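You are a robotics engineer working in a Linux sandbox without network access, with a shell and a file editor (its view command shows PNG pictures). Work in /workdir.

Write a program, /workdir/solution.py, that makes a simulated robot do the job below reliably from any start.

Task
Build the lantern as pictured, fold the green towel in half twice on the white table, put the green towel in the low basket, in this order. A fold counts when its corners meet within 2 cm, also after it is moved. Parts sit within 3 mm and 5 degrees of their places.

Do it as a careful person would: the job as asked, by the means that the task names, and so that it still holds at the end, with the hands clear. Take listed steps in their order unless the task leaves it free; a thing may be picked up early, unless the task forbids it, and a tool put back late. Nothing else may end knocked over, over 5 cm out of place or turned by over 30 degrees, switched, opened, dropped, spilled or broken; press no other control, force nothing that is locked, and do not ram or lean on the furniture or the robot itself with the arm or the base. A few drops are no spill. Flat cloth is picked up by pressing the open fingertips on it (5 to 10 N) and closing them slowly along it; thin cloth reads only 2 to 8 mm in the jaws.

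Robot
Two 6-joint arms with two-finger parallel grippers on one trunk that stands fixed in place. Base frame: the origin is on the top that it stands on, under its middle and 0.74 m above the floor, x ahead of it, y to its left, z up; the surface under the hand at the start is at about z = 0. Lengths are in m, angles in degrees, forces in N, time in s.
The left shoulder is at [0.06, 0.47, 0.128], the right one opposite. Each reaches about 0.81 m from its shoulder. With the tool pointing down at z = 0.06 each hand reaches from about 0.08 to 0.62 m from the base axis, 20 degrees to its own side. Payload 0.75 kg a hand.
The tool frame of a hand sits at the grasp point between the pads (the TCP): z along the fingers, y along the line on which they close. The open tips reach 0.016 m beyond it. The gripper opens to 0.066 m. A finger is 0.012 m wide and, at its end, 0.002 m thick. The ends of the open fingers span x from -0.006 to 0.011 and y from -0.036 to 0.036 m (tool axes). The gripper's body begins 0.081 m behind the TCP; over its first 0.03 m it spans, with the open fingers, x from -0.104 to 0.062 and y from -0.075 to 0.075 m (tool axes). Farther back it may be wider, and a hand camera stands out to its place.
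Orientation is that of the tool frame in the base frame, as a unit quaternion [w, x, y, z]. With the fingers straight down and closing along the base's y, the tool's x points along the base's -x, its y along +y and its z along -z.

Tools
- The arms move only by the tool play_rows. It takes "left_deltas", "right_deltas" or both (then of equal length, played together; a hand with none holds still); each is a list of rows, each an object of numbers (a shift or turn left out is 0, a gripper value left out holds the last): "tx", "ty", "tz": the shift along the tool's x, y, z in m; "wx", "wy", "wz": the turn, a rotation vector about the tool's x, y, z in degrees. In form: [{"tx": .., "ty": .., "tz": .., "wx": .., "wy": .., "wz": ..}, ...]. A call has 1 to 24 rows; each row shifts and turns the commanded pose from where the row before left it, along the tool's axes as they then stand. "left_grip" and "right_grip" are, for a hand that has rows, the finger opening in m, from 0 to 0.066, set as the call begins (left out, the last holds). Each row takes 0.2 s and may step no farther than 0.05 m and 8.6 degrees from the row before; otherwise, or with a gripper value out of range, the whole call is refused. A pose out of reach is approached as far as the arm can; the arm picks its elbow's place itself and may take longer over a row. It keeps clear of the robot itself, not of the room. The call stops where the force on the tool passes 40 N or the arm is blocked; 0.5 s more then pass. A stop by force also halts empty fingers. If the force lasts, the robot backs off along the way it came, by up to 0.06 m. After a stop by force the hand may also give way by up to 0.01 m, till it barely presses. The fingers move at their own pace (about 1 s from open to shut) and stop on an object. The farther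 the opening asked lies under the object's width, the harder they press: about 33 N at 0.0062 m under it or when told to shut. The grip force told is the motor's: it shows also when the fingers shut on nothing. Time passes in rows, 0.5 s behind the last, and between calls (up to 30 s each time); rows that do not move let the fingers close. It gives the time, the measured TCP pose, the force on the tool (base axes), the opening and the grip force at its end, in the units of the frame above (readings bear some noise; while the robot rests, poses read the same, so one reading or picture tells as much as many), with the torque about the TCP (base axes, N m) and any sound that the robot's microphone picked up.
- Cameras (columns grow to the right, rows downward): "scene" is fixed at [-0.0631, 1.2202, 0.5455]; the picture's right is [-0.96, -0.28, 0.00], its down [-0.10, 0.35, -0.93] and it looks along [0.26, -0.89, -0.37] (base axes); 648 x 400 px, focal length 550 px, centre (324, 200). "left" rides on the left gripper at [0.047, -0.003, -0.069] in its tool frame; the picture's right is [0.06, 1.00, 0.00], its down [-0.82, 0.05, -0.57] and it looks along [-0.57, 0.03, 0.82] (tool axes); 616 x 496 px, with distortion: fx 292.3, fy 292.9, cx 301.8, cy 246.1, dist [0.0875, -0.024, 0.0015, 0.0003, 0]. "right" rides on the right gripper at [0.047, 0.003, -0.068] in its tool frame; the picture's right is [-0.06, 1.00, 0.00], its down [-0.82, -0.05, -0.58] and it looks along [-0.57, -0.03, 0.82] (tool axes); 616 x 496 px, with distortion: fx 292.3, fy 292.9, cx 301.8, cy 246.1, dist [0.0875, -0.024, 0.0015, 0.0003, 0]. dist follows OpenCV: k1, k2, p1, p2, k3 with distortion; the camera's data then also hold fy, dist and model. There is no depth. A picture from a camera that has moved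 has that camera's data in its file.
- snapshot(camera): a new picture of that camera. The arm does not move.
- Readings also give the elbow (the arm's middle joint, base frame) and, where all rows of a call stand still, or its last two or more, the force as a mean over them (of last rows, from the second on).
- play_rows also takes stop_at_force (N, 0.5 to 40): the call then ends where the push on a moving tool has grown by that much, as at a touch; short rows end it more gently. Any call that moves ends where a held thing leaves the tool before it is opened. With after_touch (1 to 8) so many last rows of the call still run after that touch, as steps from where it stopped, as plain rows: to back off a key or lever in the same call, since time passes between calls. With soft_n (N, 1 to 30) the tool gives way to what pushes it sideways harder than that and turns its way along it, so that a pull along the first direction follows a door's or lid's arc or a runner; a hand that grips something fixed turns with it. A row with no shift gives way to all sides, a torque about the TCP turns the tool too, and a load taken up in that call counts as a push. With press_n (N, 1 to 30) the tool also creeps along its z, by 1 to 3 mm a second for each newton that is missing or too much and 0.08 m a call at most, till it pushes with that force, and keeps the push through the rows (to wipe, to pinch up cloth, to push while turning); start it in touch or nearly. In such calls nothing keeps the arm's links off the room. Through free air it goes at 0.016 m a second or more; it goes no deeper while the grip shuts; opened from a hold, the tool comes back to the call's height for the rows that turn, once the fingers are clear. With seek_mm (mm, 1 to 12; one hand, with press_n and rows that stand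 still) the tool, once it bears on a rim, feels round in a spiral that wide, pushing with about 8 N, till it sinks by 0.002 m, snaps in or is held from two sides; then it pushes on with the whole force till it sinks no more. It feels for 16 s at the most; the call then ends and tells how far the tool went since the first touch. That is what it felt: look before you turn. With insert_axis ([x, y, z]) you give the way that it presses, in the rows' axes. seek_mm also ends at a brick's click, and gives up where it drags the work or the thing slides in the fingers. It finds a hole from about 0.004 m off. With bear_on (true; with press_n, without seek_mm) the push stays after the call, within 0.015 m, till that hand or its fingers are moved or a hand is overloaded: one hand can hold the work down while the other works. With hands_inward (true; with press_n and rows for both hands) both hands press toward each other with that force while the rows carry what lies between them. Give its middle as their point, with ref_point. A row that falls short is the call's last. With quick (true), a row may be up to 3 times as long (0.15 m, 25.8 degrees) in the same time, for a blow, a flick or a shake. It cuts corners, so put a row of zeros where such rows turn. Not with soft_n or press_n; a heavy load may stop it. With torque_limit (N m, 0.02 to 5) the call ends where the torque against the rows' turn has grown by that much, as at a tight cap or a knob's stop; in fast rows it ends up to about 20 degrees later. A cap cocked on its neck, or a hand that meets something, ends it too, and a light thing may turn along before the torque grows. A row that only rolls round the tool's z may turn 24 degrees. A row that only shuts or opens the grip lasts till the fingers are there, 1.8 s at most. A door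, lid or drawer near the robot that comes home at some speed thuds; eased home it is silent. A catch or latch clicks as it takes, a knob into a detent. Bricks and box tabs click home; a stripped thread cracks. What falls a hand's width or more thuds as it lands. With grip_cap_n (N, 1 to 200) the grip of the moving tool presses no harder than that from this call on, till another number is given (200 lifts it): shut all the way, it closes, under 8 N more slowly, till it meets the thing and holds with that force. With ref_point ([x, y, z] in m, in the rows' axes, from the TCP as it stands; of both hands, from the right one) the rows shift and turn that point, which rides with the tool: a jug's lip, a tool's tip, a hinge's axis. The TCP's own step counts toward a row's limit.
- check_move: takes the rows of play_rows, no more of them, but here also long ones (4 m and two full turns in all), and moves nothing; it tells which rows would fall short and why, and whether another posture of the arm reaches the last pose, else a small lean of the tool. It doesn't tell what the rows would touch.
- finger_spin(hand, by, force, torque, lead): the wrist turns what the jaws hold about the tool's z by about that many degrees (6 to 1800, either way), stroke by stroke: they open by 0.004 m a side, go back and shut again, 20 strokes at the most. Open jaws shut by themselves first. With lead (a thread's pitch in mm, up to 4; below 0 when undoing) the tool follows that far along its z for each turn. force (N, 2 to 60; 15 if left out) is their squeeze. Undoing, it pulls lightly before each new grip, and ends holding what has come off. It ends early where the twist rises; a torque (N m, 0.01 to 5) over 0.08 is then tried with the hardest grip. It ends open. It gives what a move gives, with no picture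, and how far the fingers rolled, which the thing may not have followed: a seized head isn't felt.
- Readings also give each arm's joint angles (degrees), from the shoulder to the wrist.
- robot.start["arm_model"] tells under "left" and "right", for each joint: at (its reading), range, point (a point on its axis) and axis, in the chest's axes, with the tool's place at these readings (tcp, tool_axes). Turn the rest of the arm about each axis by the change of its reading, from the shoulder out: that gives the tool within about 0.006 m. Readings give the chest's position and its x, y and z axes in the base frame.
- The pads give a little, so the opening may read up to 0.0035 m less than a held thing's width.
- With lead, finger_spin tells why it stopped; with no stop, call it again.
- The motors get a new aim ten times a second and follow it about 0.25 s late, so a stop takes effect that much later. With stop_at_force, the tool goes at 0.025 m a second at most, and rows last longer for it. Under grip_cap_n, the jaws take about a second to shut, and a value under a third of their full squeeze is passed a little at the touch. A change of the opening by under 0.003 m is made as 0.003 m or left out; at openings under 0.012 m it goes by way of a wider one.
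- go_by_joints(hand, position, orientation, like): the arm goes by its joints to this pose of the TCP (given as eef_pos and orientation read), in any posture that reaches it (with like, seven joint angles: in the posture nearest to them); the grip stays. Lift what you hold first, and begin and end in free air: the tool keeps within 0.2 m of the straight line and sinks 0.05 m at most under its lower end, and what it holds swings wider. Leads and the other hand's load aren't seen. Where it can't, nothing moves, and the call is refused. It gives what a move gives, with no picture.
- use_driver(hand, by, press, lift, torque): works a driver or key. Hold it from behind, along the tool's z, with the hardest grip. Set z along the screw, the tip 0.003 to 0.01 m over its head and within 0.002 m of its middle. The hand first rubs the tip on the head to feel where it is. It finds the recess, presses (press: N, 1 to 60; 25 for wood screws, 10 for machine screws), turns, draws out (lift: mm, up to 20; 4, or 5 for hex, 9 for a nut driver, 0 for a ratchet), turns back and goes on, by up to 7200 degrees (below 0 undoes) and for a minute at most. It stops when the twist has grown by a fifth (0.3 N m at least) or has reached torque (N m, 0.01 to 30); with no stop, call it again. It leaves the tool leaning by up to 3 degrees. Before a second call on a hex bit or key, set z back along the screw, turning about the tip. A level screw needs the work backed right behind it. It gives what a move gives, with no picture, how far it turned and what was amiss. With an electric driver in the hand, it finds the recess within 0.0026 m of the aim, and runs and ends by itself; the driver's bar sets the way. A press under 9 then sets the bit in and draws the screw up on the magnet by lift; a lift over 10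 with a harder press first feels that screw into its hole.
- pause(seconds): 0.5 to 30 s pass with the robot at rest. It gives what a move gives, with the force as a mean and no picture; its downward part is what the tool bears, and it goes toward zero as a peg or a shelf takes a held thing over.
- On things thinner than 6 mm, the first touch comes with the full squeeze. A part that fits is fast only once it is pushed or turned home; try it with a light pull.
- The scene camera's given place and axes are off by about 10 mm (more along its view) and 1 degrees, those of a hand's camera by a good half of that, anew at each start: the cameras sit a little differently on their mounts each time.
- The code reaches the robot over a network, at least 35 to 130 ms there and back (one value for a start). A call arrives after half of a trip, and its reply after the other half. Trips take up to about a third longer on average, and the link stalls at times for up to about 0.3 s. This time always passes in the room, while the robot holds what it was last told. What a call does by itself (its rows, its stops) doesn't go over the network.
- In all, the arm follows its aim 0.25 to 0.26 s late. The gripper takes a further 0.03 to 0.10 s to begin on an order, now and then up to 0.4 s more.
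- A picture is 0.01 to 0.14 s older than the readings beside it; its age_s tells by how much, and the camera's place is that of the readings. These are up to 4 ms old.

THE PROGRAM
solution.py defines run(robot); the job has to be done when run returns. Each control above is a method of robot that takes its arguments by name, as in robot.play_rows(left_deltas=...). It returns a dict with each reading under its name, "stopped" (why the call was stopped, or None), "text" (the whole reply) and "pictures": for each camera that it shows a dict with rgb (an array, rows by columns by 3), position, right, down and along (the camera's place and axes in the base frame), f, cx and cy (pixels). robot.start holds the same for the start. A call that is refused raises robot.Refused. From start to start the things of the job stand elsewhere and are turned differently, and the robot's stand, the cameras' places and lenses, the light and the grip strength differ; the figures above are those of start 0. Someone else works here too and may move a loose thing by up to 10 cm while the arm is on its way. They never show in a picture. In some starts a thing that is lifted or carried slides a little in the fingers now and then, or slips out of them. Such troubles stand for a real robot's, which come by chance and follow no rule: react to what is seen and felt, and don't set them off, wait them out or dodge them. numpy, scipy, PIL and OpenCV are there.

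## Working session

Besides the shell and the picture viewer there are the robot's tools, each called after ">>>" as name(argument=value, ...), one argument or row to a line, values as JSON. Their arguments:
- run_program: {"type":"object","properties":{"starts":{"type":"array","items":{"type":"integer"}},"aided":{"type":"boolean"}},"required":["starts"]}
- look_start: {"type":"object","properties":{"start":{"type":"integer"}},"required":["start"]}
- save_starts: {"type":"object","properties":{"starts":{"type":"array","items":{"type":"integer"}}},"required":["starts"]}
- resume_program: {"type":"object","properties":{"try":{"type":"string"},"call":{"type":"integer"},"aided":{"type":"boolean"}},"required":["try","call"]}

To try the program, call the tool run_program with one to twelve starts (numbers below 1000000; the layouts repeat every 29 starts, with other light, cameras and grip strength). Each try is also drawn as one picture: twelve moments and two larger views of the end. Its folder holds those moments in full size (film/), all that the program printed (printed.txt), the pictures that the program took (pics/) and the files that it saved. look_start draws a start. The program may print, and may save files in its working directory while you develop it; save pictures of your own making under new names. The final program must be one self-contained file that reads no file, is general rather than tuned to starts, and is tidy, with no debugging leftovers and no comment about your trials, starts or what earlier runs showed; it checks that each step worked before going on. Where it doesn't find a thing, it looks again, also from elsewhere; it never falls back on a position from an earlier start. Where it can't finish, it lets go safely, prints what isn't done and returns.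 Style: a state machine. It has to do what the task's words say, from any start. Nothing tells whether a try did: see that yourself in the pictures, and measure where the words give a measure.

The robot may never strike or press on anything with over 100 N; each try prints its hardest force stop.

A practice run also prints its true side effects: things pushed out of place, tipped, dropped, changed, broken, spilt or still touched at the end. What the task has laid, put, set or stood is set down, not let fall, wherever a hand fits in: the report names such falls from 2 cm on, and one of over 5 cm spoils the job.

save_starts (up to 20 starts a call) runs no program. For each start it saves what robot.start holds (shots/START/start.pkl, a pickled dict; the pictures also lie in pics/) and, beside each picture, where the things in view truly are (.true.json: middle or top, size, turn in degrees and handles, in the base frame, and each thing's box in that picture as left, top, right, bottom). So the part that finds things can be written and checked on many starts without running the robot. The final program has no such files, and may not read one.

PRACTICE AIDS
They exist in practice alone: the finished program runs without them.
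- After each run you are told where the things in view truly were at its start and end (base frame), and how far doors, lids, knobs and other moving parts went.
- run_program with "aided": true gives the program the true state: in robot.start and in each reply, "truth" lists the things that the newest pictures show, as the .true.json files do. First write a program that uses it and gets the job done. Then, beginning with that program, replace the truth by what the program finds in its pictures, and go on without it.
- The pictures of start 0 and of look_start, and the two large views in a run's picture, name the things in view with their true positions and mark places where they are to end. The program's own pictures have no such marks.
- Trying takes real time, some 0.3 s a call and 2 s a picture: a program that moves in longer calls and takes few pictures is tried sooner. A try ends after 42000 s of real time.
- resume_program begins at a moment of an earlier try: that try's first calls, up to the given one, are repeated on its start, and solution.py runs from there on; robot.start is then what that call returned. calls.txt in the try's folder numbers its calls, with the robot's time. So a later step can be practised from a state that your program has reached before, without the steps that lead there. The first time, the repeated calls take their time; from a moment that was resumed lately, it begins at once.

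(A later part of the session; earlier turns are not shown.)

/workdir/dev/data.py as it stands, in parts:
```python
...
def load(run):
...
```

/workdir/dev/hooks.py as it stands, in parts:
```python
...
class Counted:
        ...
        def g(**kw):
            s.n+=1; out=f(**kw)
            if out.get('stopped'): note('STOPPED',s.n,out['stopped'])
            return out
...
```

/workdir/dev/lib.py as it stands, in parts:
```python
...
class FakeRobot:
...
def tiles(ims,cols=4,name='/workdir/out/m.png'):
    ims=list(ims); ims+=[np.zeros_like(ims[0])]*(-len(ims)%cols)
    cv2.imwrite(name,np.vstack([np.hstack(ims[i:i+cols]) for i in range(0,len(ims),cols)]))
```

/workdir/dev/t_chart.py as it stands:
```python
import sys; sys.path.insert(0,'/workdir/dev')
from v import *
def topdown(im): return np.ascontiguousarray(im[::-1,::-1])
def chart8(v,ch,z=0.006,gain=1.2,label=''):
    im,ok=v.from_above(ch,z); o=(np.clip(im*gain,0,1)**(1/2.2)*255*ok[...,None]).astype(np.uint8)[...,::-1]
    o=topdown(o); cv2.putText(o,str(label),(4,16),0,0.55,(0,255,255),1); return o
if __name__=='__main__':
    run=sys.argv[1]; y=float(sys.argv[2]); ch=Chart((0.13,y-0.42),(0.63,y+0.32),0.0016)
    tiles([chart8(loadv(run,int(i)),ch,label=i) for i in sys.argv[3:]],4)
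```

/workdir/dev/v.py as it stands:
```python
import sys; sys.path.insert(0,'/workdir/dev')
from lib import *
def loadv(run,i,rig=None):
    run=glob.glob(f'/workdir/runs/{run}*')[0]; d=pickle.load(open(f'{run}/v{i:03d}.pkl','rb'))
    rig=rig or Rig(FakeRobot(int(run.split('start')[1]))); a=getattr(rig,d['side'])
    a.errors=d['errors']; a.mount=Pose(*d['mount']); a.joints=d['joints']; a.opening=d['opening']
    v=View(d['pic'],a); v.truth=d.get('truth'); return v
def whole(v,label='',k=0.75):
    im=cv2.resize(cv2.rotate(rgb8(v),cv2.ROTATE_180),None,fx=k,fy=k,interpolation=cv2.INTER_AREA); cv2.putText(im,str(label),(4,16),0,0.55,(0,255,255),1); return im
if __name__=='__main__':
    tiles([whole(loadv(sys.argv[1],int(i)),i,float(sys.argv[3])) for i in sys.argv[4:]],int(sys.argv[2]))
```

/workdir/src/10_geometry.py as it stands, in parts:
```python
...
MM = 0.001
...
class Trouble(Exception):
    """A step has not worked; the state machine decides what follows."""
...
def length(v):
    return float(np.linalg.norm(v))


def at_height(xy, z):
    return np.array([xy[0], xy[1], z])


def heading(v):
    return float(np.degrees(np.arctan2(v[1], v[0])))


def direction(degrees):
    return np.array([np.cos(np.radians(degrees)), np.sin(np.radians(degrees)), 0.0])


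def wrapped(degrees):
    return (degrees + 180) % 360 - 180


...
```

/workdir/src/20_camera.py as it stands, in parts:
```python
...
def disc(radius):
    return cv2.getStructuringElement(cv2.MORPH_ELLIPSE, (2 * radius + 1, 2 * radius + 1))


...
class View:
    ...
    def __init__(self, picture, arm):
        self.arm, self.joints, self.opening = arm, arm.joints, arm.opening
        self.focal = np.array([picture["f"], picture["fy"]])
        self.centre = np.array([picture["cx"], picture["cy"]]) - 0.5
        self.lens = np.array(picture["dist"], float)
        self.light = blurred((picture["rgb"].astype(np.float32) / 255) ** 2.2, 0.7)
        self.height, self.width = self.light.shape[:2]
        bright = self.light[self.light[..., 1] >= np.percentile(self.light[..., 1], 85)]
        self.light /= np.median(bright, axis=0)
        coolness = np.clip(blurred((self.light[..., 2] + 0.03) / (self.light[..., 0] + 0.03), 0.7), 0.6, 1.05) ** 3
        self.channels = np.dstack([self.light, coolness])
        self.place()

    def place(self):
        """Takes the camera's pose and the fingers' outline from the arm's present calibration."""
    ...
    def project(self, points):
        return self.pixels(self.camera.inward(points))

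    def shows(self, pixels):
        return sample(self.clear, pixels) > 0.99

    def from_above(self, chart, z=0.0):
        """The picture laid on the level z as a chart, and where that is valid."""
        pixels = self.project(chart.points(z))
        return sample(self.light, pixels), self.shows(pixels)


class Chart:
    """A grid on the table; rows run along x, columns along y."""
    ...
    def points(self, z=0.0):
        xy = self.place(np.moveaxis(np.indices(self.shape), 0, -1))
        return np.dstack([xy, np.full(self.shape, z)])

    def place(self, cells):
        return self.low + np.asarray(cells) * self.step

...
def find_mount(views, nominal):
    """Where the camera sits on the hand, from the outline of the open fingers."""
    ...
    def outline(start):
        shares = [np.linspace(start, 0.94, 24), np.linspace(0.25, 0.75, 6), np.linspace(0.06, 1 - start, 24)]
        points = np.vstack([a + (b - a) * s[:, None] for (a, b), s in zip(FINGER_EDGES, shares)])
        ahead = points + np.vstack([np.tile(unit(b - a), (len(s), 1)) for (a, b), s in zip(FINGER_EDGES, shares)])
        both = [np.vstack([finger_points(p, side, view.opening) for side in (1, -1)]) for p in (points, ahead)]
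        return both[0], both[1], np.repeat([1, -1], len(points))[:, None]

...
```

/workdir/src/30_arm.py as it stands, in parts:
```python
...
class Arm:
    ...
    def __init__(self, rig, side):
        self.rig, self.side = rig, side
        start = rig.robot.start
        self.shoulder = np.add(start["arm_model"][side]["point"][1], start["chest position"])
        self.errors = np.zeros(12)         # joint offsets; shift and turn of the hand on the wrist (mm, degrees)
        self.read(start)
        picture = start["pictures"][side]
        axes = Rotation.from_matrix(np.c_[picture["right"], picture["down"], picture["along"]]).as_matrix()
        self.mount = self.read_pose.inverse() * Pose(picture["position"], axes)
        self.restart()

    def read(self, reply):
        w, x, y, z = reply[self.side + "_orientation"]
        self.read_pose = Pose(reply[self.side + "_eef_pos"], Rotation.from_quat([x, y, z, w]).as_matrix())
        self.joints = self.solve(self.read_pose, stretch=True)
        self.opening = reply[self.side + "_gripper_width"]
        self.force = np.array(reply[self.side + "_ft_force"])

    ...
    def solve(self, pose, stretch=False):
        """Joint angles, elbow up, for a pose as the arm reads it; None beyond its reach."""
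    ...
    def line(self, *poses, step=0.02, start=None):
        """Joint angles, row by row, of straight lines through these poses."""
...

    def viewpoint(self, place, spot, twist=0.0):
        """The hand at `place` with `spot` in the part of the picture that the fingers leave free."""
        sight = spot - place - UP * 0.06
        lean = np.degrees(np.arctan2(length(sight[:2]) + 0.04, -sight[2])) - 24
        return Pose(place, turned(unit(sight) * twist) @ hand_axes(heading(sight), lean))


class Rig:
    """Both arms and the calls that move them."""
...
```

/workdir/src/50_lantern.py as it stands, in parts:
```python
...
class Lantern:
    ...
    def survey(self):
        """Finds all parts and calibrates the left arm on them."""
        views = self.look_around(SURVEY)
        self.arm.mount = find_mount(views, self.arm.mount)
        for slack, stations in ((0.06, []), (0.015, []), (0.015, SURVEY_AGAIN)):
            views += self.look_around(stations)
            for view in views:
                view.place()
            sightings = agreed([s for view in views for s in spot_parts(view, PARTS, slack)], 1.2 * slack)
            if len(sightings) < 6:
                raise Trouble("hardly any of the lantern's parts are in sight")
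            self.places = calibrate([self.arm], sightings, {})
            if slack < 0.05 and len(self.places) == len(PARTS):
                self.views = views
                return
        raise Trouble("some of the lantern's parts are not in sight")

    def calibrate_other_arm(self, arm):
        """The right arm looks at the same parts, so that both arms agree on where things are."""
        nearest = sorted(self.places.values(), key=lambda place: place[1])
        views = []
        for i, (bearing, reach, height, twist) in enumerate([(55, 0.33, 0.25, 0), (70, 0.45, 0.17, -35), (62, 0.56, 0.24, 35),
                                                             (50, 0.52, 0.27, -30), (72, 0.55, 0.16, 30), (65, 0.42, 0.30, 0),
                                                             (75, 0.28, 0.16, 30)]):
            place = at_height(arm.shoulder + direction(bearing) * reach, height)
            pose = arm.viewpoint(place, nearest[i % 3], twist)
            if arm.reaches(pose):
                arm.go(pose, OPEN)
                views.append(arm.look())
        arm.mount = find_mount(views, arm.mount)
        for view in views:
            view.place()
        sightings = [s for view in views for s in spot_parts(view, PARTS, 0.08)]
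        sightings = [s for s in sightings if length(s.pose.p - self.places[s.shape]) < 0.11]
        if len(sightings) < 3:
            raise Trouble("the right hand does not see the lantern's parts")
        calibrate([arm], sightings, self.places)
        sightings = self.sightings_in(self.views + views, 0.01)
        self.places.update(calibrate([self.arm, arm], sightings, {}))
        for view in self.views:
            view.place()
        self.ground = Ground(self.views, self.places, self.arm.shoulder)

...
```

View /workdir/out/m.png

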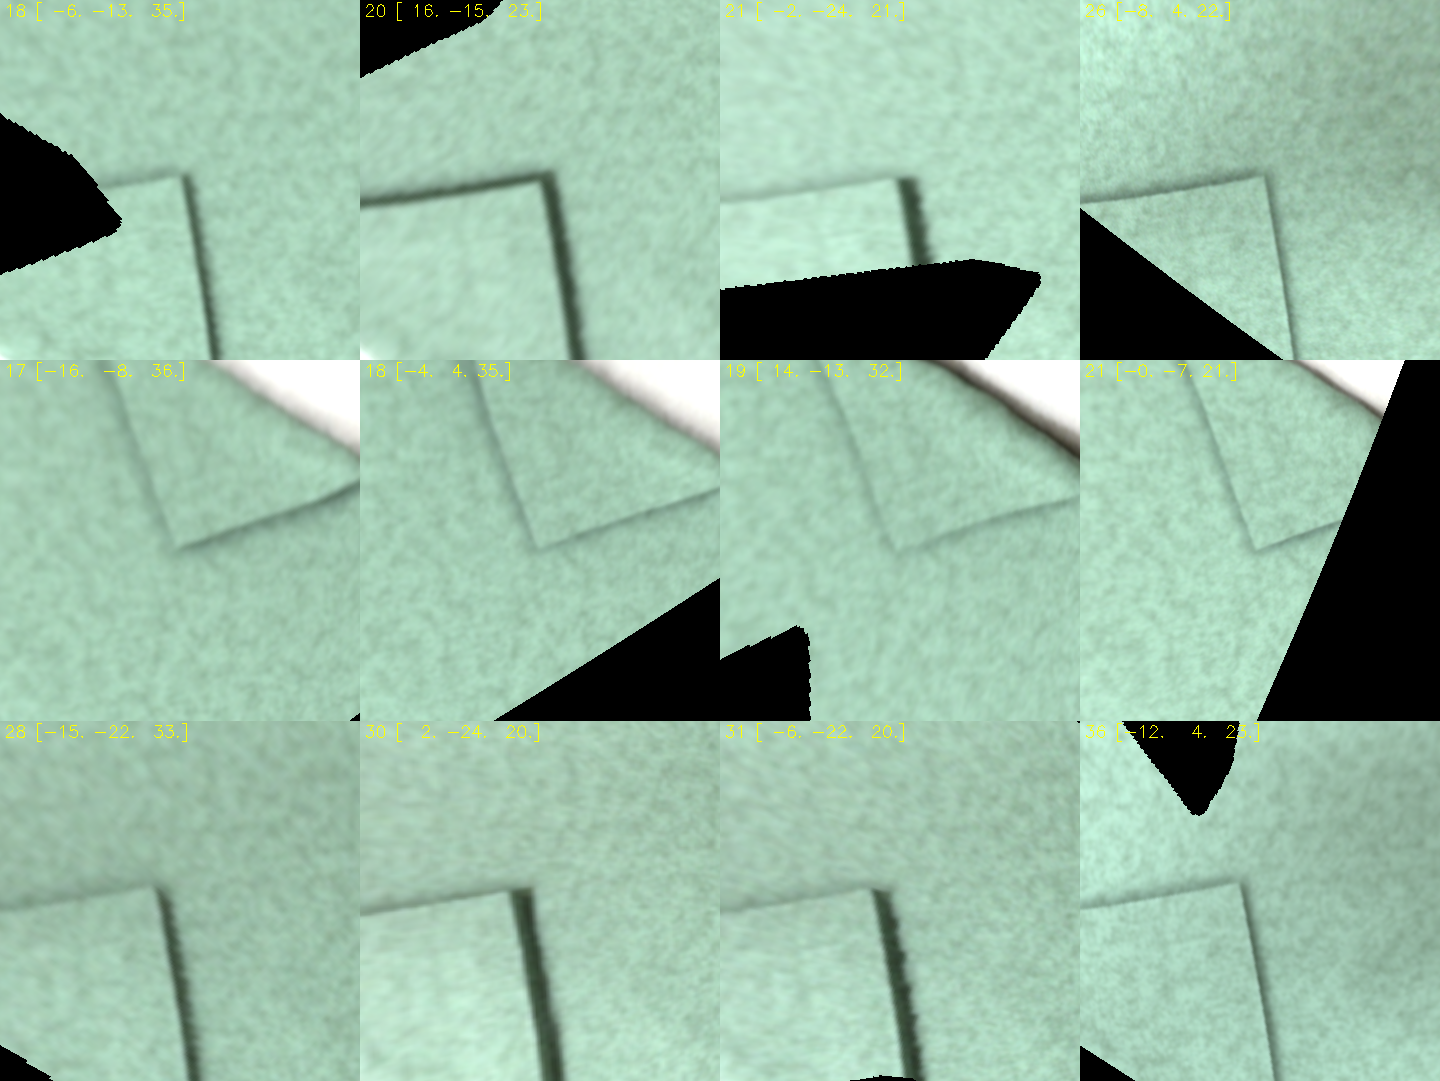

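```bash
cd /workdir && for i in 3 4 5 6 7; do echo "--- $i"; sed -n '/^def run/,$p' dev/exp_cloth$i.py; done; cat dev/truth.py; ls runs | head -40; python3 - <<'E'
import json,glob
f=glob.glob('/workdir/shots/0/pics/*scene*.true.json')[0]; d=json.load(open(f))
for t in (d if isinstance(d,list) else d.get('things',d)):
    if any(k in str(t.get('name','')) for k in ('towel','basket','leaflet','instr','sheet')): print(t)
E
```

```text
--- 3
def run(robot):
    rig=Rig(robot); L,R=rig.left,rig.right
    for a in (L,R): a.errors[:6]=OFF13[a.side]
    c=corners(robot)
    d=heading(c[2]-c[0])+np.degrees(np.arctan2(.3,.45)); u,v=direction(d),direction(d-90)
    flat={1:c[0]+v*0.3,3:c[0]+u*0.45}
    R.go(Pose([0.3,-0.35,0.2],hand_axes(30)))
    m=heading(flat[3]-c[3]); p=straddle(L,c[3],m+180,wrapped(m+180),20,True)
    L.move(*arc(p,flat[3]-direction(m)*0.025,0.10,[wrapped(m+180)]*2,[20,35]),step=0.03); release(L)
    L.go(Pose([0.3,0.3,0.2],hand_axes(-60))); c=corners(robot,'c3')
    d=heading(c[3]-c[0]); flat[1]=c[0]+direction(d-90)*0.3
    m=heading(flat[1]-c[1]); p=straddle(R,c[1],m+180,wrapped(m+180),0,True)
    R.move(*arc(p,flat[1]-direction(m)*0.028,0.06,[wrapped(m+180)]*2,[0,0]),step=0.03); release(R)
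    R.go(Pose([0.35,-0.3,0.25],hand_axes(60))); c=corners(robot,'c1'); R.look(); L.look()
--- 4
def run(robot):
    rig=Rig(robot); L,R=rig.left,rig.right
    for a in (L,R): a.errors[:6]=OFF13[a.side]
    c=corners(robot)
    d=heading(c[2]-c[0])+np.degrees(np.arctan2(.3,.45)); flat=c[0]+direction(d)*0.45
    R.go(Pose([0.25,-0.15,0.15],hand_axes(55,20)))
    m=heading(flat-c[3]); p=straddle(L,c[3],m+180,wrapped(m+180),20,True)
    h=length(flat-c[3])/2
    path=carry(L,at_height((flat+c[3])/2,h-0.025),at_height(flat-direction(m)*0.05,0.012),0,15,m)
    L.play(path[:8]); corners(robot,'apex'); L.play(path[8:]); corners(robot,'end'); print(L.pose.p+L.pose.R[:,2]*TIP,flat); release(L)
    c=corners(robot,'c3')
    d=heading(c[3]-c[0]); u,v=direction(d),direction(d-90); f1=c[0]+v*0.3
    straddle(L,c[2],d-45,wrapped(d-45+180),0,False)
    m=heading(f1-c[1]); straddle(R,c[1],m+180,m,0,True)
    ins=0.015/2**.5
    pl=carry(L,at_height((c[2]+c[3])/2-u*(ins+0.004),0.13),at_height(c[3]+v*0.045-u*(ins+0.004),0.015),0,35,d+90)
    pr=carry(R,at_height((f1+c[0])/2+u*(ins+0.002),0.135),at_height(c[0]+(u+v)*ins,0.012),wrapped(d-45-m),0,d+90)
    for k in range(4):
        rig.play({L:pl[4*k:4*k+4],R:pr[4*k:4*k+4]},{}); corners(robot,'f%d'%k)
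    print([a.pose.p+a.pose.R[:,2]*TIP for a in (L,R)],L.opening,R.opening)
    release(L,R); corners(robot,'fold1'); L.look(); R.look()
--- 5
def run(robot):
    rig=dev_rig(robot); L,R=rig.left,rig.right
    rig.play({a:a.line(a.pose.shifted(UP*0.03)) for a in (L,R)},{})
    R.go(Pose([0.3,-0.3,0.2],hand_axes(30)))
    c=corners(robot)
    d=heading(c[3]-c[0]); u,v=direction(d),direction(d-90); ins=0.018/2**.5
    from_above(L,c[2]+(v-u)*ins,wrapped(d-135),0,0.018,0.002); corners(robot,'held')
    L.play(carry(L,at_height(c[3]+v*0.085-u*(ins+0.005),0.085),at_height(c[3]+(v-u)*ins,0.015),0,0,d+90,n=5)); corners(robot,'laid')
    release(L); L.look(); L.go(Pose([0.3,0.4,0.2],hand_axes(-30))); c=corners(robot,'fixed')
    a,b=(c[2]+c[3])/2+v*0.072,(c[0]+c[1])/2+v*0.072
    pinch_top(R,a-u*0.018,d,15); R.look(); corners(robot,'pinched')
    path=carry(R,at_height((a+b)/2,0.2),at_height(b+u*0.045,0.03),0,5,d+180)
    for k in range(4): R.play(path[4*k:4*k+4]); corners(robot,'f%d'%k)
    print(R.pose.p+R.pose.R[:,2]*TIP,R.opening)
    release(R); corners(robot,'fold2'); R.look(); R.go(Pose([0.26,-0.33,0.22],hand_axes(70))); R.look()
--- 6
def run(robot):
    rig=dev_rig(robot); L,R=rig.left,rig.right
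    rig.play({a:a.line(a.pose.shifted(UP*0.03)) for a in (L,R)},{})
    L.go(Pose([0.35,0.3,0.2],hand_axes(-30)))
    L.go(Pose([0.46,0.0,0.12],hand_axes(-125,15)))  if 0 else None
    c=corners(robot)
    d=heading(c[3]-c[0]); u,v=direction(d),direction(d-90)
    a,b=c[3]+v*0.08,c[0]+v*0.08
    pinch_top(R,a-u*0.014,d,12,w=0.04); R.look(); corners(robot,'pinched')
    m=(a+b)/2
    L.go(Pose([0.44,0.05,0.12],hand_axes(-110,20)))
    path=carry(R,at_height(m,0.2),at_height(m-u*0.16,0.075),0,25,d+180)
    for k in range(2): R.play(path[8*k:8*k+8]); corners(robot,'f%d'%k); L.look()
    print(R.pose.p+R.pose.R[:,2]*TIP,R.opening)
    release(R); corners(robot,'fold2'); L.look(); R.go(Pose([0.26,-0.33,0.22],hand_axes(70))); R.look()
--- 7
def run(robot):
    rig=dev_rig(robot); L,R=rig.left,rig.right
    rig.play({a:a.line(a.pose.shifted(UP*0.03)) for a in (L,R)},{})
    L.go(Pose([0.35,0.3,0.2],hand_axes(-30)))
    c=corners(robot)
    d=heading(c[3]-c[0]); u,v=direction(d),direction(d-90)
    m=(c[0]+c[3])/2+v*0.078
    pinch_top(R,m,d-90,0,w=0.05); R.look(); corners(robot,'pinched')
    L.go(Pose([0.42,0.17,0.16],hand_axes(-105,35)))
    R.move(tips(m,0.12,d-90),step=0.015); L.look()
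    R.move(tips(m,0.25,d-90),step=0.015); L.look(); corners(robot,'up')
    e=np.array([0.45,-0.15,0])
    R.move(tips(e,0.25,90),step=0.012); L.look(); corners(robot,'turned')
    R.move(tips(e,0.21,90),tips(e-[0.1,0,0],0.115,90),step=0.012); L.look(); corners(robot,'half')
    R.move(tips(e-[0.2,0,0],0.025,90),step=0.012); L.look(); corners(robot,'down')
    release(R); corners(robot,'fold2'); L.look(); R.go(Pose([0.3,-0.3,0.22],hand_axes(70))); R.look()
import json
def truth(s):
    th={}
    for c in ['scene','left','right']:
        try: d=json.load(open(f'/workdir/shots/{s}/pics/000_{c}.true.json'))
        except Exception: continue
        for t in d['things']: th.setdefault(t['name'],t)
    return th
003_start3
004_start3
005_start3
006_start13
006_start42
006_start71
007_start3
008_start13
009_start13
009_start42
009_start71
010_start13
010_start42
010_start71
011_start20
011_start5
012_start13
013_start13
014_start13
015_start13
016_start13
017_start13
018_start13
019_start13
020_start42
021_start42
022_start42
023_start13
024_start13
025_start13
026_start13
027_start13
028_start100
028_start101
028_start102
028_start103
029_start101
029_start102
029_start104
029_start105
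{'name': 'green towel', 'centre': [0.397, -0.118, 0.004], 'corners': [[0.367, 0.076, 0.003], [0.274, -0.356, 0.003], [0.449, -0.33, 0.013], [0.504, 0.128, 0.003]], 'top_z': 0.018, 'own_corners': [[0.274, -0.356, 0.003], [0.409, -0.228, 0.008], [0.504, 0.128, 0.003], [0.426, -0.059, 0.008]], 'lies_open': 0.81, 'box': [232, 163, 364, 225]}
{'name': 'low basket', 'top': [0.383, -0.454, 0.004], 'size': [0.182, 0.362], 'yaw': -89.0}
{'name': 'leaflet', 'centre': [0.645, -0.074, 0.133], 'size': [0.42, 0.193, 0.265], 'yaw': -91.0, 'tilt': 0, 'foot_top_z': [0.0, 0.265], 'box': [143, 83, 276, 221]}
```

```bash
cd /workdir && python3 - <<'E'
import re
p='src/20_camera.py'; s=open(p).read()
s=s.replace("""        bright = self.light[self.light[..., 1] >= np.percentile(self.light[..., 1], 85)]
        self.light /= np.median(bright, axis=0)
""","""        self.white = np.median(self.light[self.light[..., 1] >= np.percentile(self.light[..., 1], 85)], axis=0)
        self.light /= self.white
""")
open(p,'w').write(s)
p='src/30_arm.py'; s=open(p).read()
s=s.replace("""        self.read(start)
        picture""","""        self.tint = np.ones(3)             # the white table as this hand's camera shows it
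        self.read(start)
        picture""")
open(p,'w').write(s)
p='src/50_lantern.py'; s=open(p).read()
s=s.replace("""        self.arm.mount = find_mount(views, self.arm.mount)
""","""        self.arm.get_to_know_camera(views)
""").replace("""        arm.mount = find_mount(views, arm.mount)
""","""        arm.get_to_know_camera(views)
""")
open(p,'w').write(s)
p='src/30_arm.py'; s=open(p).read()
s=s.replace("""    def viewpoint(self""","""    def get_to_know_camera(self, views):
        self.mount = find_mount(views, self.mount)
        self.tint = np.median([view.white / view.white[1] for view in views], axis=0)

    def viewpoint(self""")
open(p,'w').write(s)
E
cat > src/60_cloth.py <<'E'


# ---------------------------------------------------------------- finding the towel and the basket

LAYER = 0.005                              # what each layer of the towel adds to its height


def level(layers):
    """Height of the uppermost of so many layers."""
    return layers * LAYER - 0.002


def cloth_from_above(view, chart, z):
    """On a chart: how much each place looks like the towel, its brightness, and where the view shows it."""
    light, valid = view.from_above(chart, z)
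    light = light * view.white / view.white[1] / view.arm.tint + 0.002
    green = np.log(light[..., 1] / light[..., 0]) + 0.5 * np.log(light[..., 1] / light[..., 2])
    return np.float32(np.clip((green - 0.15) / 0.25, 0, 1)), np.float32(np.log(light[..., 1] + 0.01)), np.float32(valid)


def slid(image, cells):
    """The image as it is so many cells farther on."""
    return cv2.warpAffine(image, np.float32([[1, 0, -cells[1]], [0, 1, -cells[0]]]), image.shape[::-1])


def line_mean(image, along, start, end):
    """The mean of an image along a line from each of its cells."""
    half = int(max(abs(start), abs(end))) + 1
    kernel = np.zeros((2 * half + 1, 2 * half + 1), np.float32)
    np.add.at(kernel, tuple(np.int32(np.round(half + np.outer(along[:2], np.linspace(start, end, 200))))), 1 / 200)
    return cv2.filter2D(image, -1, kernel, borderType=cv2.BORDER_CONSTANT)


class Corner:
    """A corner of the cloth, with the heading from its tip into the cloth."""

    def __init__(self, tip, inward, score=0.0):
        self.tip, self.inward, self.score = np.array(tip, float), inward, score

    def inset(self, depth):
        return self.tip + direction(self.inward) * depth


def find_corner(view, guess, slack, uppermost=True, side_length=0.06):
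    """The corner near a guess: that of the uppermost layer, whose edges cast thin shadows, or that of the outline."""
    step = MM if slack < 0.05 else 2 * MM
    chart = Chart(guess.tip - slack - side_length - 0.02, guess.tip + slack + side_length + 0.02, step)
    green, bright, valid = cloth_from_above(view, chart, guess.tip[2])
    scores, headings = [], []
    for side in (1, -1):
        angles, rays = guess.inward + side * 45 + np.arange(-24, 25, 3), []
        for angle in angles:
            along, out = direction(angle), direction(angle + side * 90) * MM / step
            greens, brights = (line_mean(image, along, -0.004 / step, 0.004 / step) for image in (green, bright))
            inside, outside = slid(greens, -2.5 * out), slid(greens, 2.5 * out)
            edge = inside - outside
            if uppermost:
                shadow = slid(brights, 2 * out)
                depth = np.minimum(slid(brights, -2 * out), slid(brights, 11 * out) + 0.03) - shadow
                edge = 0.5 * edge + inside * outside * np.where(depth > 0, depth / (np.abs(depth) + 0.06), np.maximum(depth * 4, -0.3))
            shown = np.float32(slid(valid, -6 * out) + slid(valid, 11 * out) > 1.99)
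            total, count = (line_mean(np.float32(image), along, 0.003 / step, side_length / step) for image in (edge * shown, shown))
            rays.append(total / (count + 0.15) * 1.15 - 0.003 * abs(angle - angles.mean()))
        scores.append(np.max(rays, axis=0))
        headings.append(angles[np.argmax(rays, axis=0)])
    away = np.linalg.norm(chart.points(guess.tip[2]) - guess.tip, axis=2) / slack
    merit = np.where((away < 1) & (valid > 0), scores[0] + scores[1] + 0.5 * np.minimum(*scores) - 0.15 * away, -1)
    cell = np.unravel_index(merit.argmax(), merit.shape)
    score = min(scores[0][cell], scores[1][cell])
    note("corner", chart.place(cell) / MM, headings[0][cell], headings[1][cell], "%.2f %.2f" % (scores[0][cell], scores[1][cell]))
    if merit[cell] < 0 or score < 0.25:
        return None
    return Corner(at_height(chart.place(cell), guess.tip[2]), (headings[0][cell] + headings[1][cell]) / 2, score)


class Spread:
    """The towel's outline in some views, and the four-sided figure that it fills or would fill if it lay open."""

    def __init__(self, views, z=level(1)):
        self.chart = chart = Chart((0.0, -0.62), (0.72, 0.62), 0.002)
        seen, green = np.zeros((2, *chart.shape))
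        for view in views:
            cloth, _, valid = cloth_from_above(view, chart, z)
            weight = valid * (view.camera.p[2] / np.sum((chart.points() - view.camera.p) ** 2, axis=2)) ** 2
            seen, green = seen + weight, green + weight * cloth
        mask = cv2.morphologyEx(np.uint8(green > 0.5 * seen), cv2.MORPH_OPEN, disc(2))
        count, labels, stats, _ = cv2.connectedComponentsWithStats(mask)
        areas = stats[1:, cv2.CC_STAT_AREA] * chart.step ** 2
        if count < 2 or areas.max() < 0.01:
            raise Trouble("the towel is not in sight")
        self.mask, self.area = np.uint8(labels == areas.argmax() + 1), areas.max()
        cells = max(cv2.findContours(self.mask, cv2.RETR_EXTERNAL, cv2.CHAIN_APPROX_NONE)[0], key=len)[:, 0, ::-1]
        self.rim = chart.place(cells)
        self.unseen = self.rim[cv2.erode(np.uint8(seen > 0), disc(3))[tuple(cells.T)] == 0]
        self.corners = self.four_sides(z)

    def four_sides(self, z):
        """The corners in turn: near right, far right, far left, near left."""
        tangents = np.roll(self.rim, -6, 0) - np.roll(self.rim, 6, 0)
        facing = np.degrees(np.arctan2(tangents[:, 1], tangents[:, 0])) + 90
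        turn = max(range(-44, 46), key=lambda t: np.exp(-(((facing - t + 45) % 90 - 45) / 8) ** 2).sum() * (1 - abs(t) / 200))
        sides = []
        for nominal in turn + np.array([180, 270, 0, 90]):
            lines = []
            for angle in nominal + np.arange(-18, 19):
                normal = direction(angle)[:2]
                offsets = self.rim[np.abs(wrapped(facing - angle)) < 25] @ normal
                support = (np.abs(offsets - offsets[:, None]) < 0.003).sum(1)
                lines += [(support.max(), angle, offsets[support == support.max()].mean())] if len(offsets) else []
            if not lines:
                raise Trouble("the towel's outline has no four sides")
            sides.append(max(lines)[1:])
        return [Corner(at_height(np.linalg.solve([direction(a)[:2], direction(b)[:2]], [s, t]), z), a + wrapped(b - a) / 2 + 180)
                for (a, s), (b, t) in zip(sides, sides[1:] + sides[:1])]

    def flap(self, corner):
        """Where a corner should lie that has been turned over onto the towel; None if it lies out flat."""
        nearest = self.rim[np.linalg.norm(self.rim - corner.tip[:2], axis=1).argmin()]
        if length(nearest - corner.tip[:2]) < 0.025:
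            return None
        crease = self.rim[np.linalg.norm(self.rim - nearest, axis=1) < 0.7 * length(nearest - corner.tip[:2])]
        normal = at_height(np.linalg.svd(crease - crease.mean(0), full_matrices=False)[2][1], 0)
        depth = (at_height(crease.mean(0), 0) - corner.tip) @ normal
        tip = corner.tip + normal * (2 * depth + np.sign(depth) * 0.012)
        return Corner(at_height(tip, level(2)), 2 * heading(normal) + 180 - corner.inward)
E
cat > dev/t_cloth.py <<'E'
import sys; sys.path.insert(0,'/workdir/dev')
from t_chart import *
import lib
def note(*a): print(*a)
lib.note=note
def views_of(run,ids=None,last=10):
    n=len(glob.glob(glob.glob(f'/workdir/runs/{run}*')[0]+'/v[0-9]*.pkl')); rig=Rig(FakeRobot(int(run.split('start')[1])))
    vs=[]
    for i in ids or range(n-last,n):
        v=loadv(run,i); v.i=i; vs.append(v)
    return vs
def set_tint(vs):
    for side in ('left','right'):
        own=[v for v in vs if v.arm.side==side]
        for v in own: v.arm.tint=np.median([w.white/w.white[1] for w in own],axis=0)
def pix(ch,p): c=ch.cell(p); return (int(ch.shape[1]-1-c[1]),int(ch.shape[0]-1-c[0]))
def draw(im,ch,c,col):
    if c is None: return
    cv2.circle(im,pix(ch,c.tip),3,col,1); cv2.line(im,pix(ch,c.inset(0.006)),pix(ch,c.inset(0.03)),col,1)
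if __name__=='__main__':
    ims=[]; lib.note=lambda *a:None
    for run in ('032_start111','032_start112','032_start113','032_start135'):
        vs=views_of(run); set_tint(vs); s=Spread(vs); print(run,s.area,len(s.unseen),[(c.tip[:2]*1e3).round().tolist()+[wrapped(c.inward)] for c in s.corners])
        im=topdown(np.dstack([s.mask*120]*3))
        for c in s.corners:
            draw(im,s.chart,c,(0,255,255)); f=s.flap(c); draw(im,s.chart,f,(0,0,255)); g=f or c; out=[]
            for v in vs:
                if not v.shows(v.project(g.tip[None]))[0]: continue
                k=find_corner(v,g,0.045); draw(im,s.chart,k,(0,255,0)); out.append('%d:'%v.i+('%.0f,%.0f %.0f %.2f'%(*((k.tip-g.tip)[:2]*1e3),k.inward-g.inward,k.score) if k else 'none'))
            print('  ','flap' if f else 'flat',' | '.join(out))
        ims.append(im)
    tiles(ims,2)
E
time python3 dev/t_cloth.py
```

```text
032_start111 0.10661599999999999 0 [[450.0, 134.0, np.float64(50.5)], [164.0, 104.0, np.float64(140.0)], [196.0, -344.0, np.float64(-130.0)], [489.0, -314.0, np.float64(-39.5)]]
   flat 17:none | 18:none | 19:none | 21:none | 22:none | 23:none | 25:none
   flap 17:15,-25 0 0.32 | 18:17,-24 0 0.39 | 19:20,-26 0 0.38 | 20:20,-23 -2 0.39 | 21:-44,-6 4 0.26 | 22:-9,44 -3 0.35 | 23:18,9 9 0.34 | 24:-5,-13 -10 0.39 | 25:8,-24 -8 0.34 | 26:16,-22 0 0.41
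   flat 19:none
   flap 17:14,-39 -8 0.37 | 18:9,-37 -17 0.44 | 19:31,-23 6 0.35 | 21:21,-6 8 0.33 | 22:-16,33 -0 0.31 | 23:33,-2 -8 0.27 | 24:-18,6 -18 0.28 | 25:34,4 3 0.28
032_start112 0.10728399999999999 0 [[477.0, 130.0, np.float64(51.5)], [191.0, 94.0, np.float64(141.0)], [230.0, -353.0, np.float64(-129.0)], [524.0, -317.0, np.float64(-38.5)]]
   flat 16:none | 17:none | 18:none | 20:none | 21:none | 22:none | 24:none
   flap 16:-41,-10 -2 0.26 | 17:17,-20 -2 0.36 | 18:21,-24 0 0.40 | 19:22,-23 0 0.42 | 20:18,-24 0 0.37 | 21:-9,-15 -9 0.34 | 22:20,-14 -9 0.35 | 23:20,-15 -2 0.37 | 24:17,14 -12 0.32 | 25:-6,-14 -10 0.40
   flat 18:36,23 -3 0.26 | 24:none
   flap 16:10,-32 -18 0.46 | 17:9,-31 -20 0.47 | 18:22,2 6 0.31 | 19:23,2 2 0.36 | 20:10,-22 -9 0.41 | 21:10,-28 -18 0.40 | 22:21,4 16 0.29 | 23:38,5 -8 0.32
032_start113 0.107456 0 [[493.0, 338.0, np.float64(52.0)], [210.0, 298.0, np.float64(141.0)], [241.0, -144.0, np.float64(-130.0)], [540.0, -112.0, np.float64(-39.0)]]
   flat 27:none | 28:none | 29:none | 30:none | 31:none | 33:none
   flap 27:21,4 -8 0.27 | 28:-39,-3 -2 0.30 | 29:21,-25 0 0.36 | 30:21,-24 0 0.42 | 31:-22,1 -3 0.38 | 32:-27,-3 0 0.32 | 33:21,-18 0 0.35 | 34:-5,26 4 0.31 | 35:-3,-31 -3 0.33 | 36:none
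   flat 34:none | 35:none
   flap 27:19,-31 -10 0.51 | 28:14,-32 -20 0.46 | 29:19,-33 -12 0.46 | 30:18,-32 -12 0.41 | 31:12,-22 -6 0.40 | 32:12,-30 -18 0.44 | 33:43,13 14 0.26 | 34:-8,-19 -10 0.27 | 35:38,8 -2 0.25
032_start135 0.10696 0 [[522.0, 319.0, np.float64(47.5)], [238.0, 304.0, np.float64(136.5)], [238.0, -141.0, np.float64(-134.0)], [538.0, -131.0, np.float64(-43.0)]]
   flat 17:none | 18:none | 19:none | 20:none | 21:none | 23:none
   flap 17:-40,0 -3 0.30 | 18:-44,-2 4 0.31 | 19:-39,-6 2 0.28 | 20:19,-27 0 0.37 | 21:17,-29 2 0.43 | 22:none | 23:16,-18 -2 0.35 | 24:1,29 -4 0.38 | 25:16,-22 -2 0.33 | 26:-40,-7 -4 0.33
   flat 19:none | 22:none | 25:none
   flap 17:11,-36 -18 0.45 | 18:14,-35 -14 0.39 | 19:15,-37 -14 0.40 | 20:13,-36 -15 0.38 | 21:11,-36 -20 0.48 | 22:7,-34 -20 0.40 | 23:38,-1 -9 0.30 | 24:-8,37 -6 0.32 | 25:none
real	0m30.777s
user	0m30.608s
sys	0m0.392s
```

View /workdir/out/m.png

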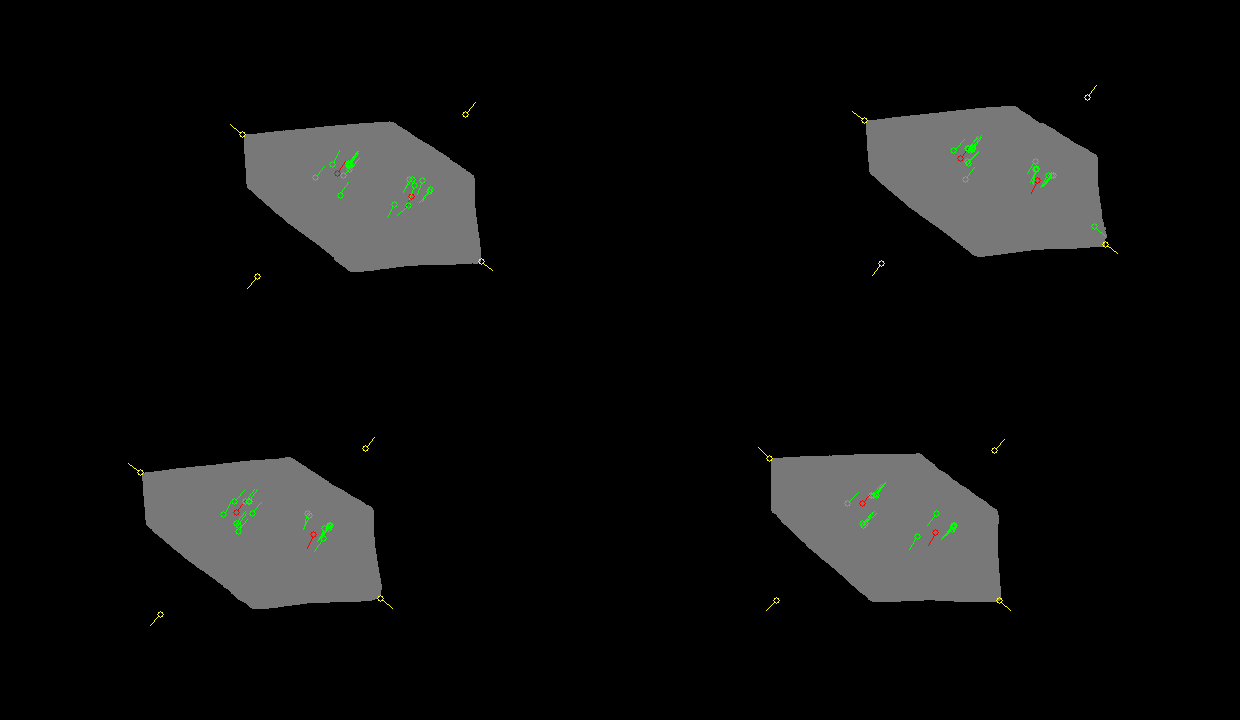

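```bash
cd /workdir && python3 - <<'E'
p='src/60_cloth.py'; s=open(p).read()
s=s.replace("tangents[:, 0])) + 90","tangents[:, 0])) - 90")
s=s.replace("""                depth = np.minimum(slid(brights, -2 * out), slid(brights, 11 * out) + 0.03) - shadow
                edge = 0.5 * edge + inside * outside * np.where(depth > 0, depth / (np.abs(depth) + 0.06), np.maximum(depth * 4, -0.3))
""","""                depth = np.minimum(slid(brights, -2 * out), slid(brights, 11 * out) + 0.02) - shadow
                edge = 0.5 * edge + inside * outside * depth / (np.abs(depth) + 0.08)
""").replace("score < 0.25","score < 0.05")
open(p,'w').write(s)
E
sed -i "s/\[wrapped(c.inward)\]/[float(wrapped(c.inward))]/" dev/t_cloth.py; time python3 dev/t_cloth.py
```

```text
032_start111 0.10661599999999999 0 [[196.0, -344.0, 50.0], [489.0, -314.0, 140.5], [450.0, 134.0, -129.5], [164.0, 104.0, -40.0]]
   flat 19:-3,3 0 0.50
   flap 17:10,-14 3 0.74 | 18:12,-14 2 0.81 | 19:10,-13 2 0.71 | 21:11,-13 2 0.79 | 22:-5,-13 -10 0.23 | 23:11,-14 2 0.68 | 24:11,-15 2 0.64 | 25:-13,-16 0 0.30
   flat 17:-1,-1 -2 0.41 | 18:5,-39 -4 0.30 | 19:-1,2 0 0.36 | 21:-1,2 0 0.37 | 22:1,1 0 0.44 | 23:0,-3 -2 0.49 | 25:1,0 0 0.45
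   flap 17:-10,8 2 0.71 | 18:-10,5 0 0.78 | 19:-11,6 0 0.88 | 20:-12,5 0 0.94 | 21:-11,8 2 0.81 | 22:-9,5 0 0.78 | 23:-10,3 0 0.71 | 24:-11,4 0 0.78 | 25:-9,5 0 0.77 | 26:-11,5 0 0.90
032_start112 0.10728399999999999 0 [[230.0, -353.0, 51.0], [524.0, -317.0, 141.5], [477.0, 130.0, -128.5], [191.0, 94.0, -39.0]]
   flat 18:-8,27 -8 0.26 | 24:-5,3 -2 0.50
   flap 16:10,-9 0 0.77 | 17:10,-9 0 0.83 | 18:9,-8 0 0.75 | 19:9,-9 0 0.80 | 20:11,-8 0 0.78 | 21:10,-5 -2 0.63 | 22:12,-8 0 0.65 | 23:10,-10 0 0.65
   flat 16:0,-3 -2 0.43 | 17:0,-20 2 0.44 | 18:-1,1 0 0.40 | 20:1,0 -2 0.41 | 21:-5,-2 -2 0.33 | 22:1,-2 -2 0.49 | 24:2,-3 -2 0.39
   flap 16:-9,8 2 0.68 | 17:-10,7 0 0.83 | 18:-10,7 0 0.89 | 19:-11,7 0 0.94 | 20:-10,10 2 0.80 | 21:-9,7 0 0.72 | 22:-9,6 0 0.70 | 23:-9,5 0 0.77 | 24:-8,6 0 0.72 | 25:-10,7 0 0.88
032_start113 0.107456 0 [[241.0, -144.0, 50.0], [540.0, -112.0, 141.0], [493.0, 338.0, -128.0], [210.0, 298.0, -39.0]]
   flat 34:7,-4 2 0.29 | 35:6,-0 2 0.48
   flap 27:16,-8 -2 0.78 | 28:16,-9 -2 0.80 | 29:14,-7 -2 0.74 | 30:12,-6 -2 0.79 | 31:14,-7 -2 0.82 | 32:15,-9 -2 0.79 | 33:18,-9 -2 0.64 | 34:17,-10 0 0.62 | 35:41,3 -4 0.16
   flat 27:-2,-1 -2 0.39 | 28:0,-1 -2 0.42 | 29:-2,-1 -2 0.37 | 30:-1,-2 0 0.34 | 31:-1,1 -2 0.35 | 33:2,-3 0 0.49
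   flap 27:-6,7 0 0.66 | 28:-6,7 0 0.77 | 29:-8,7 0 0.84 | 30:-8,9 0 0.86 | 31:-7,9 2 0.79 | 32:-6,6 0 0.62 | 33:-4,4 0 0.70 | 34:-6,3 0 0.75 | 35:-4,6 0 0.69 | 36:-5,5 0 0.87
032_start135 0.10696 0 [[238.0, -141.0, 46.0], [538.0, -131.0, 137.0], [522.0, 319.0, -132.5], [238.0, 304.0, -43.5]]
   flat 19:-4,-2 3 0.49 | 22:-2,-1 0 0.50 | 25:-1,-2 0 0.49
   flap 17:15,-12 -2 0.75 | 18:15,-12 -2 0.78 | 19:12,-12 0 0.73 | 20:12,-10 -2 0.79 | 21:14,-12 -2 0.80 | 22:13,-11 -2 0.45 | 23:16,-13 -2 0.67 | 24:15,-16 -2 0.62 | 25:44,-4 4 0.17
   flat 17:-2,-1 0 0.37 | 18:1,-1 -2 0.41 | 19:-1,1 0 0.33 | 20:0,2 -3 0.36 | 21:1,-1 -2 0.36 | 23:2,-2 -2 0.49
   flap 17:-7,7 0 0.62 | 18:-7,7 0 0.77 | 19:-9,8 2 0.85 | 20:-9,8 0 0.89 | 21:-8,9 2 0.79 | 22:-6,6 0 0.60 | 23:-6,4 0 0.71 | 24:-8,3 0 0.75 | 25:-5,5 0 0.66 | 26:-7,5 0 0.86
real	0m29.192s
user	0m29.000s
sys	0m0.424s
```

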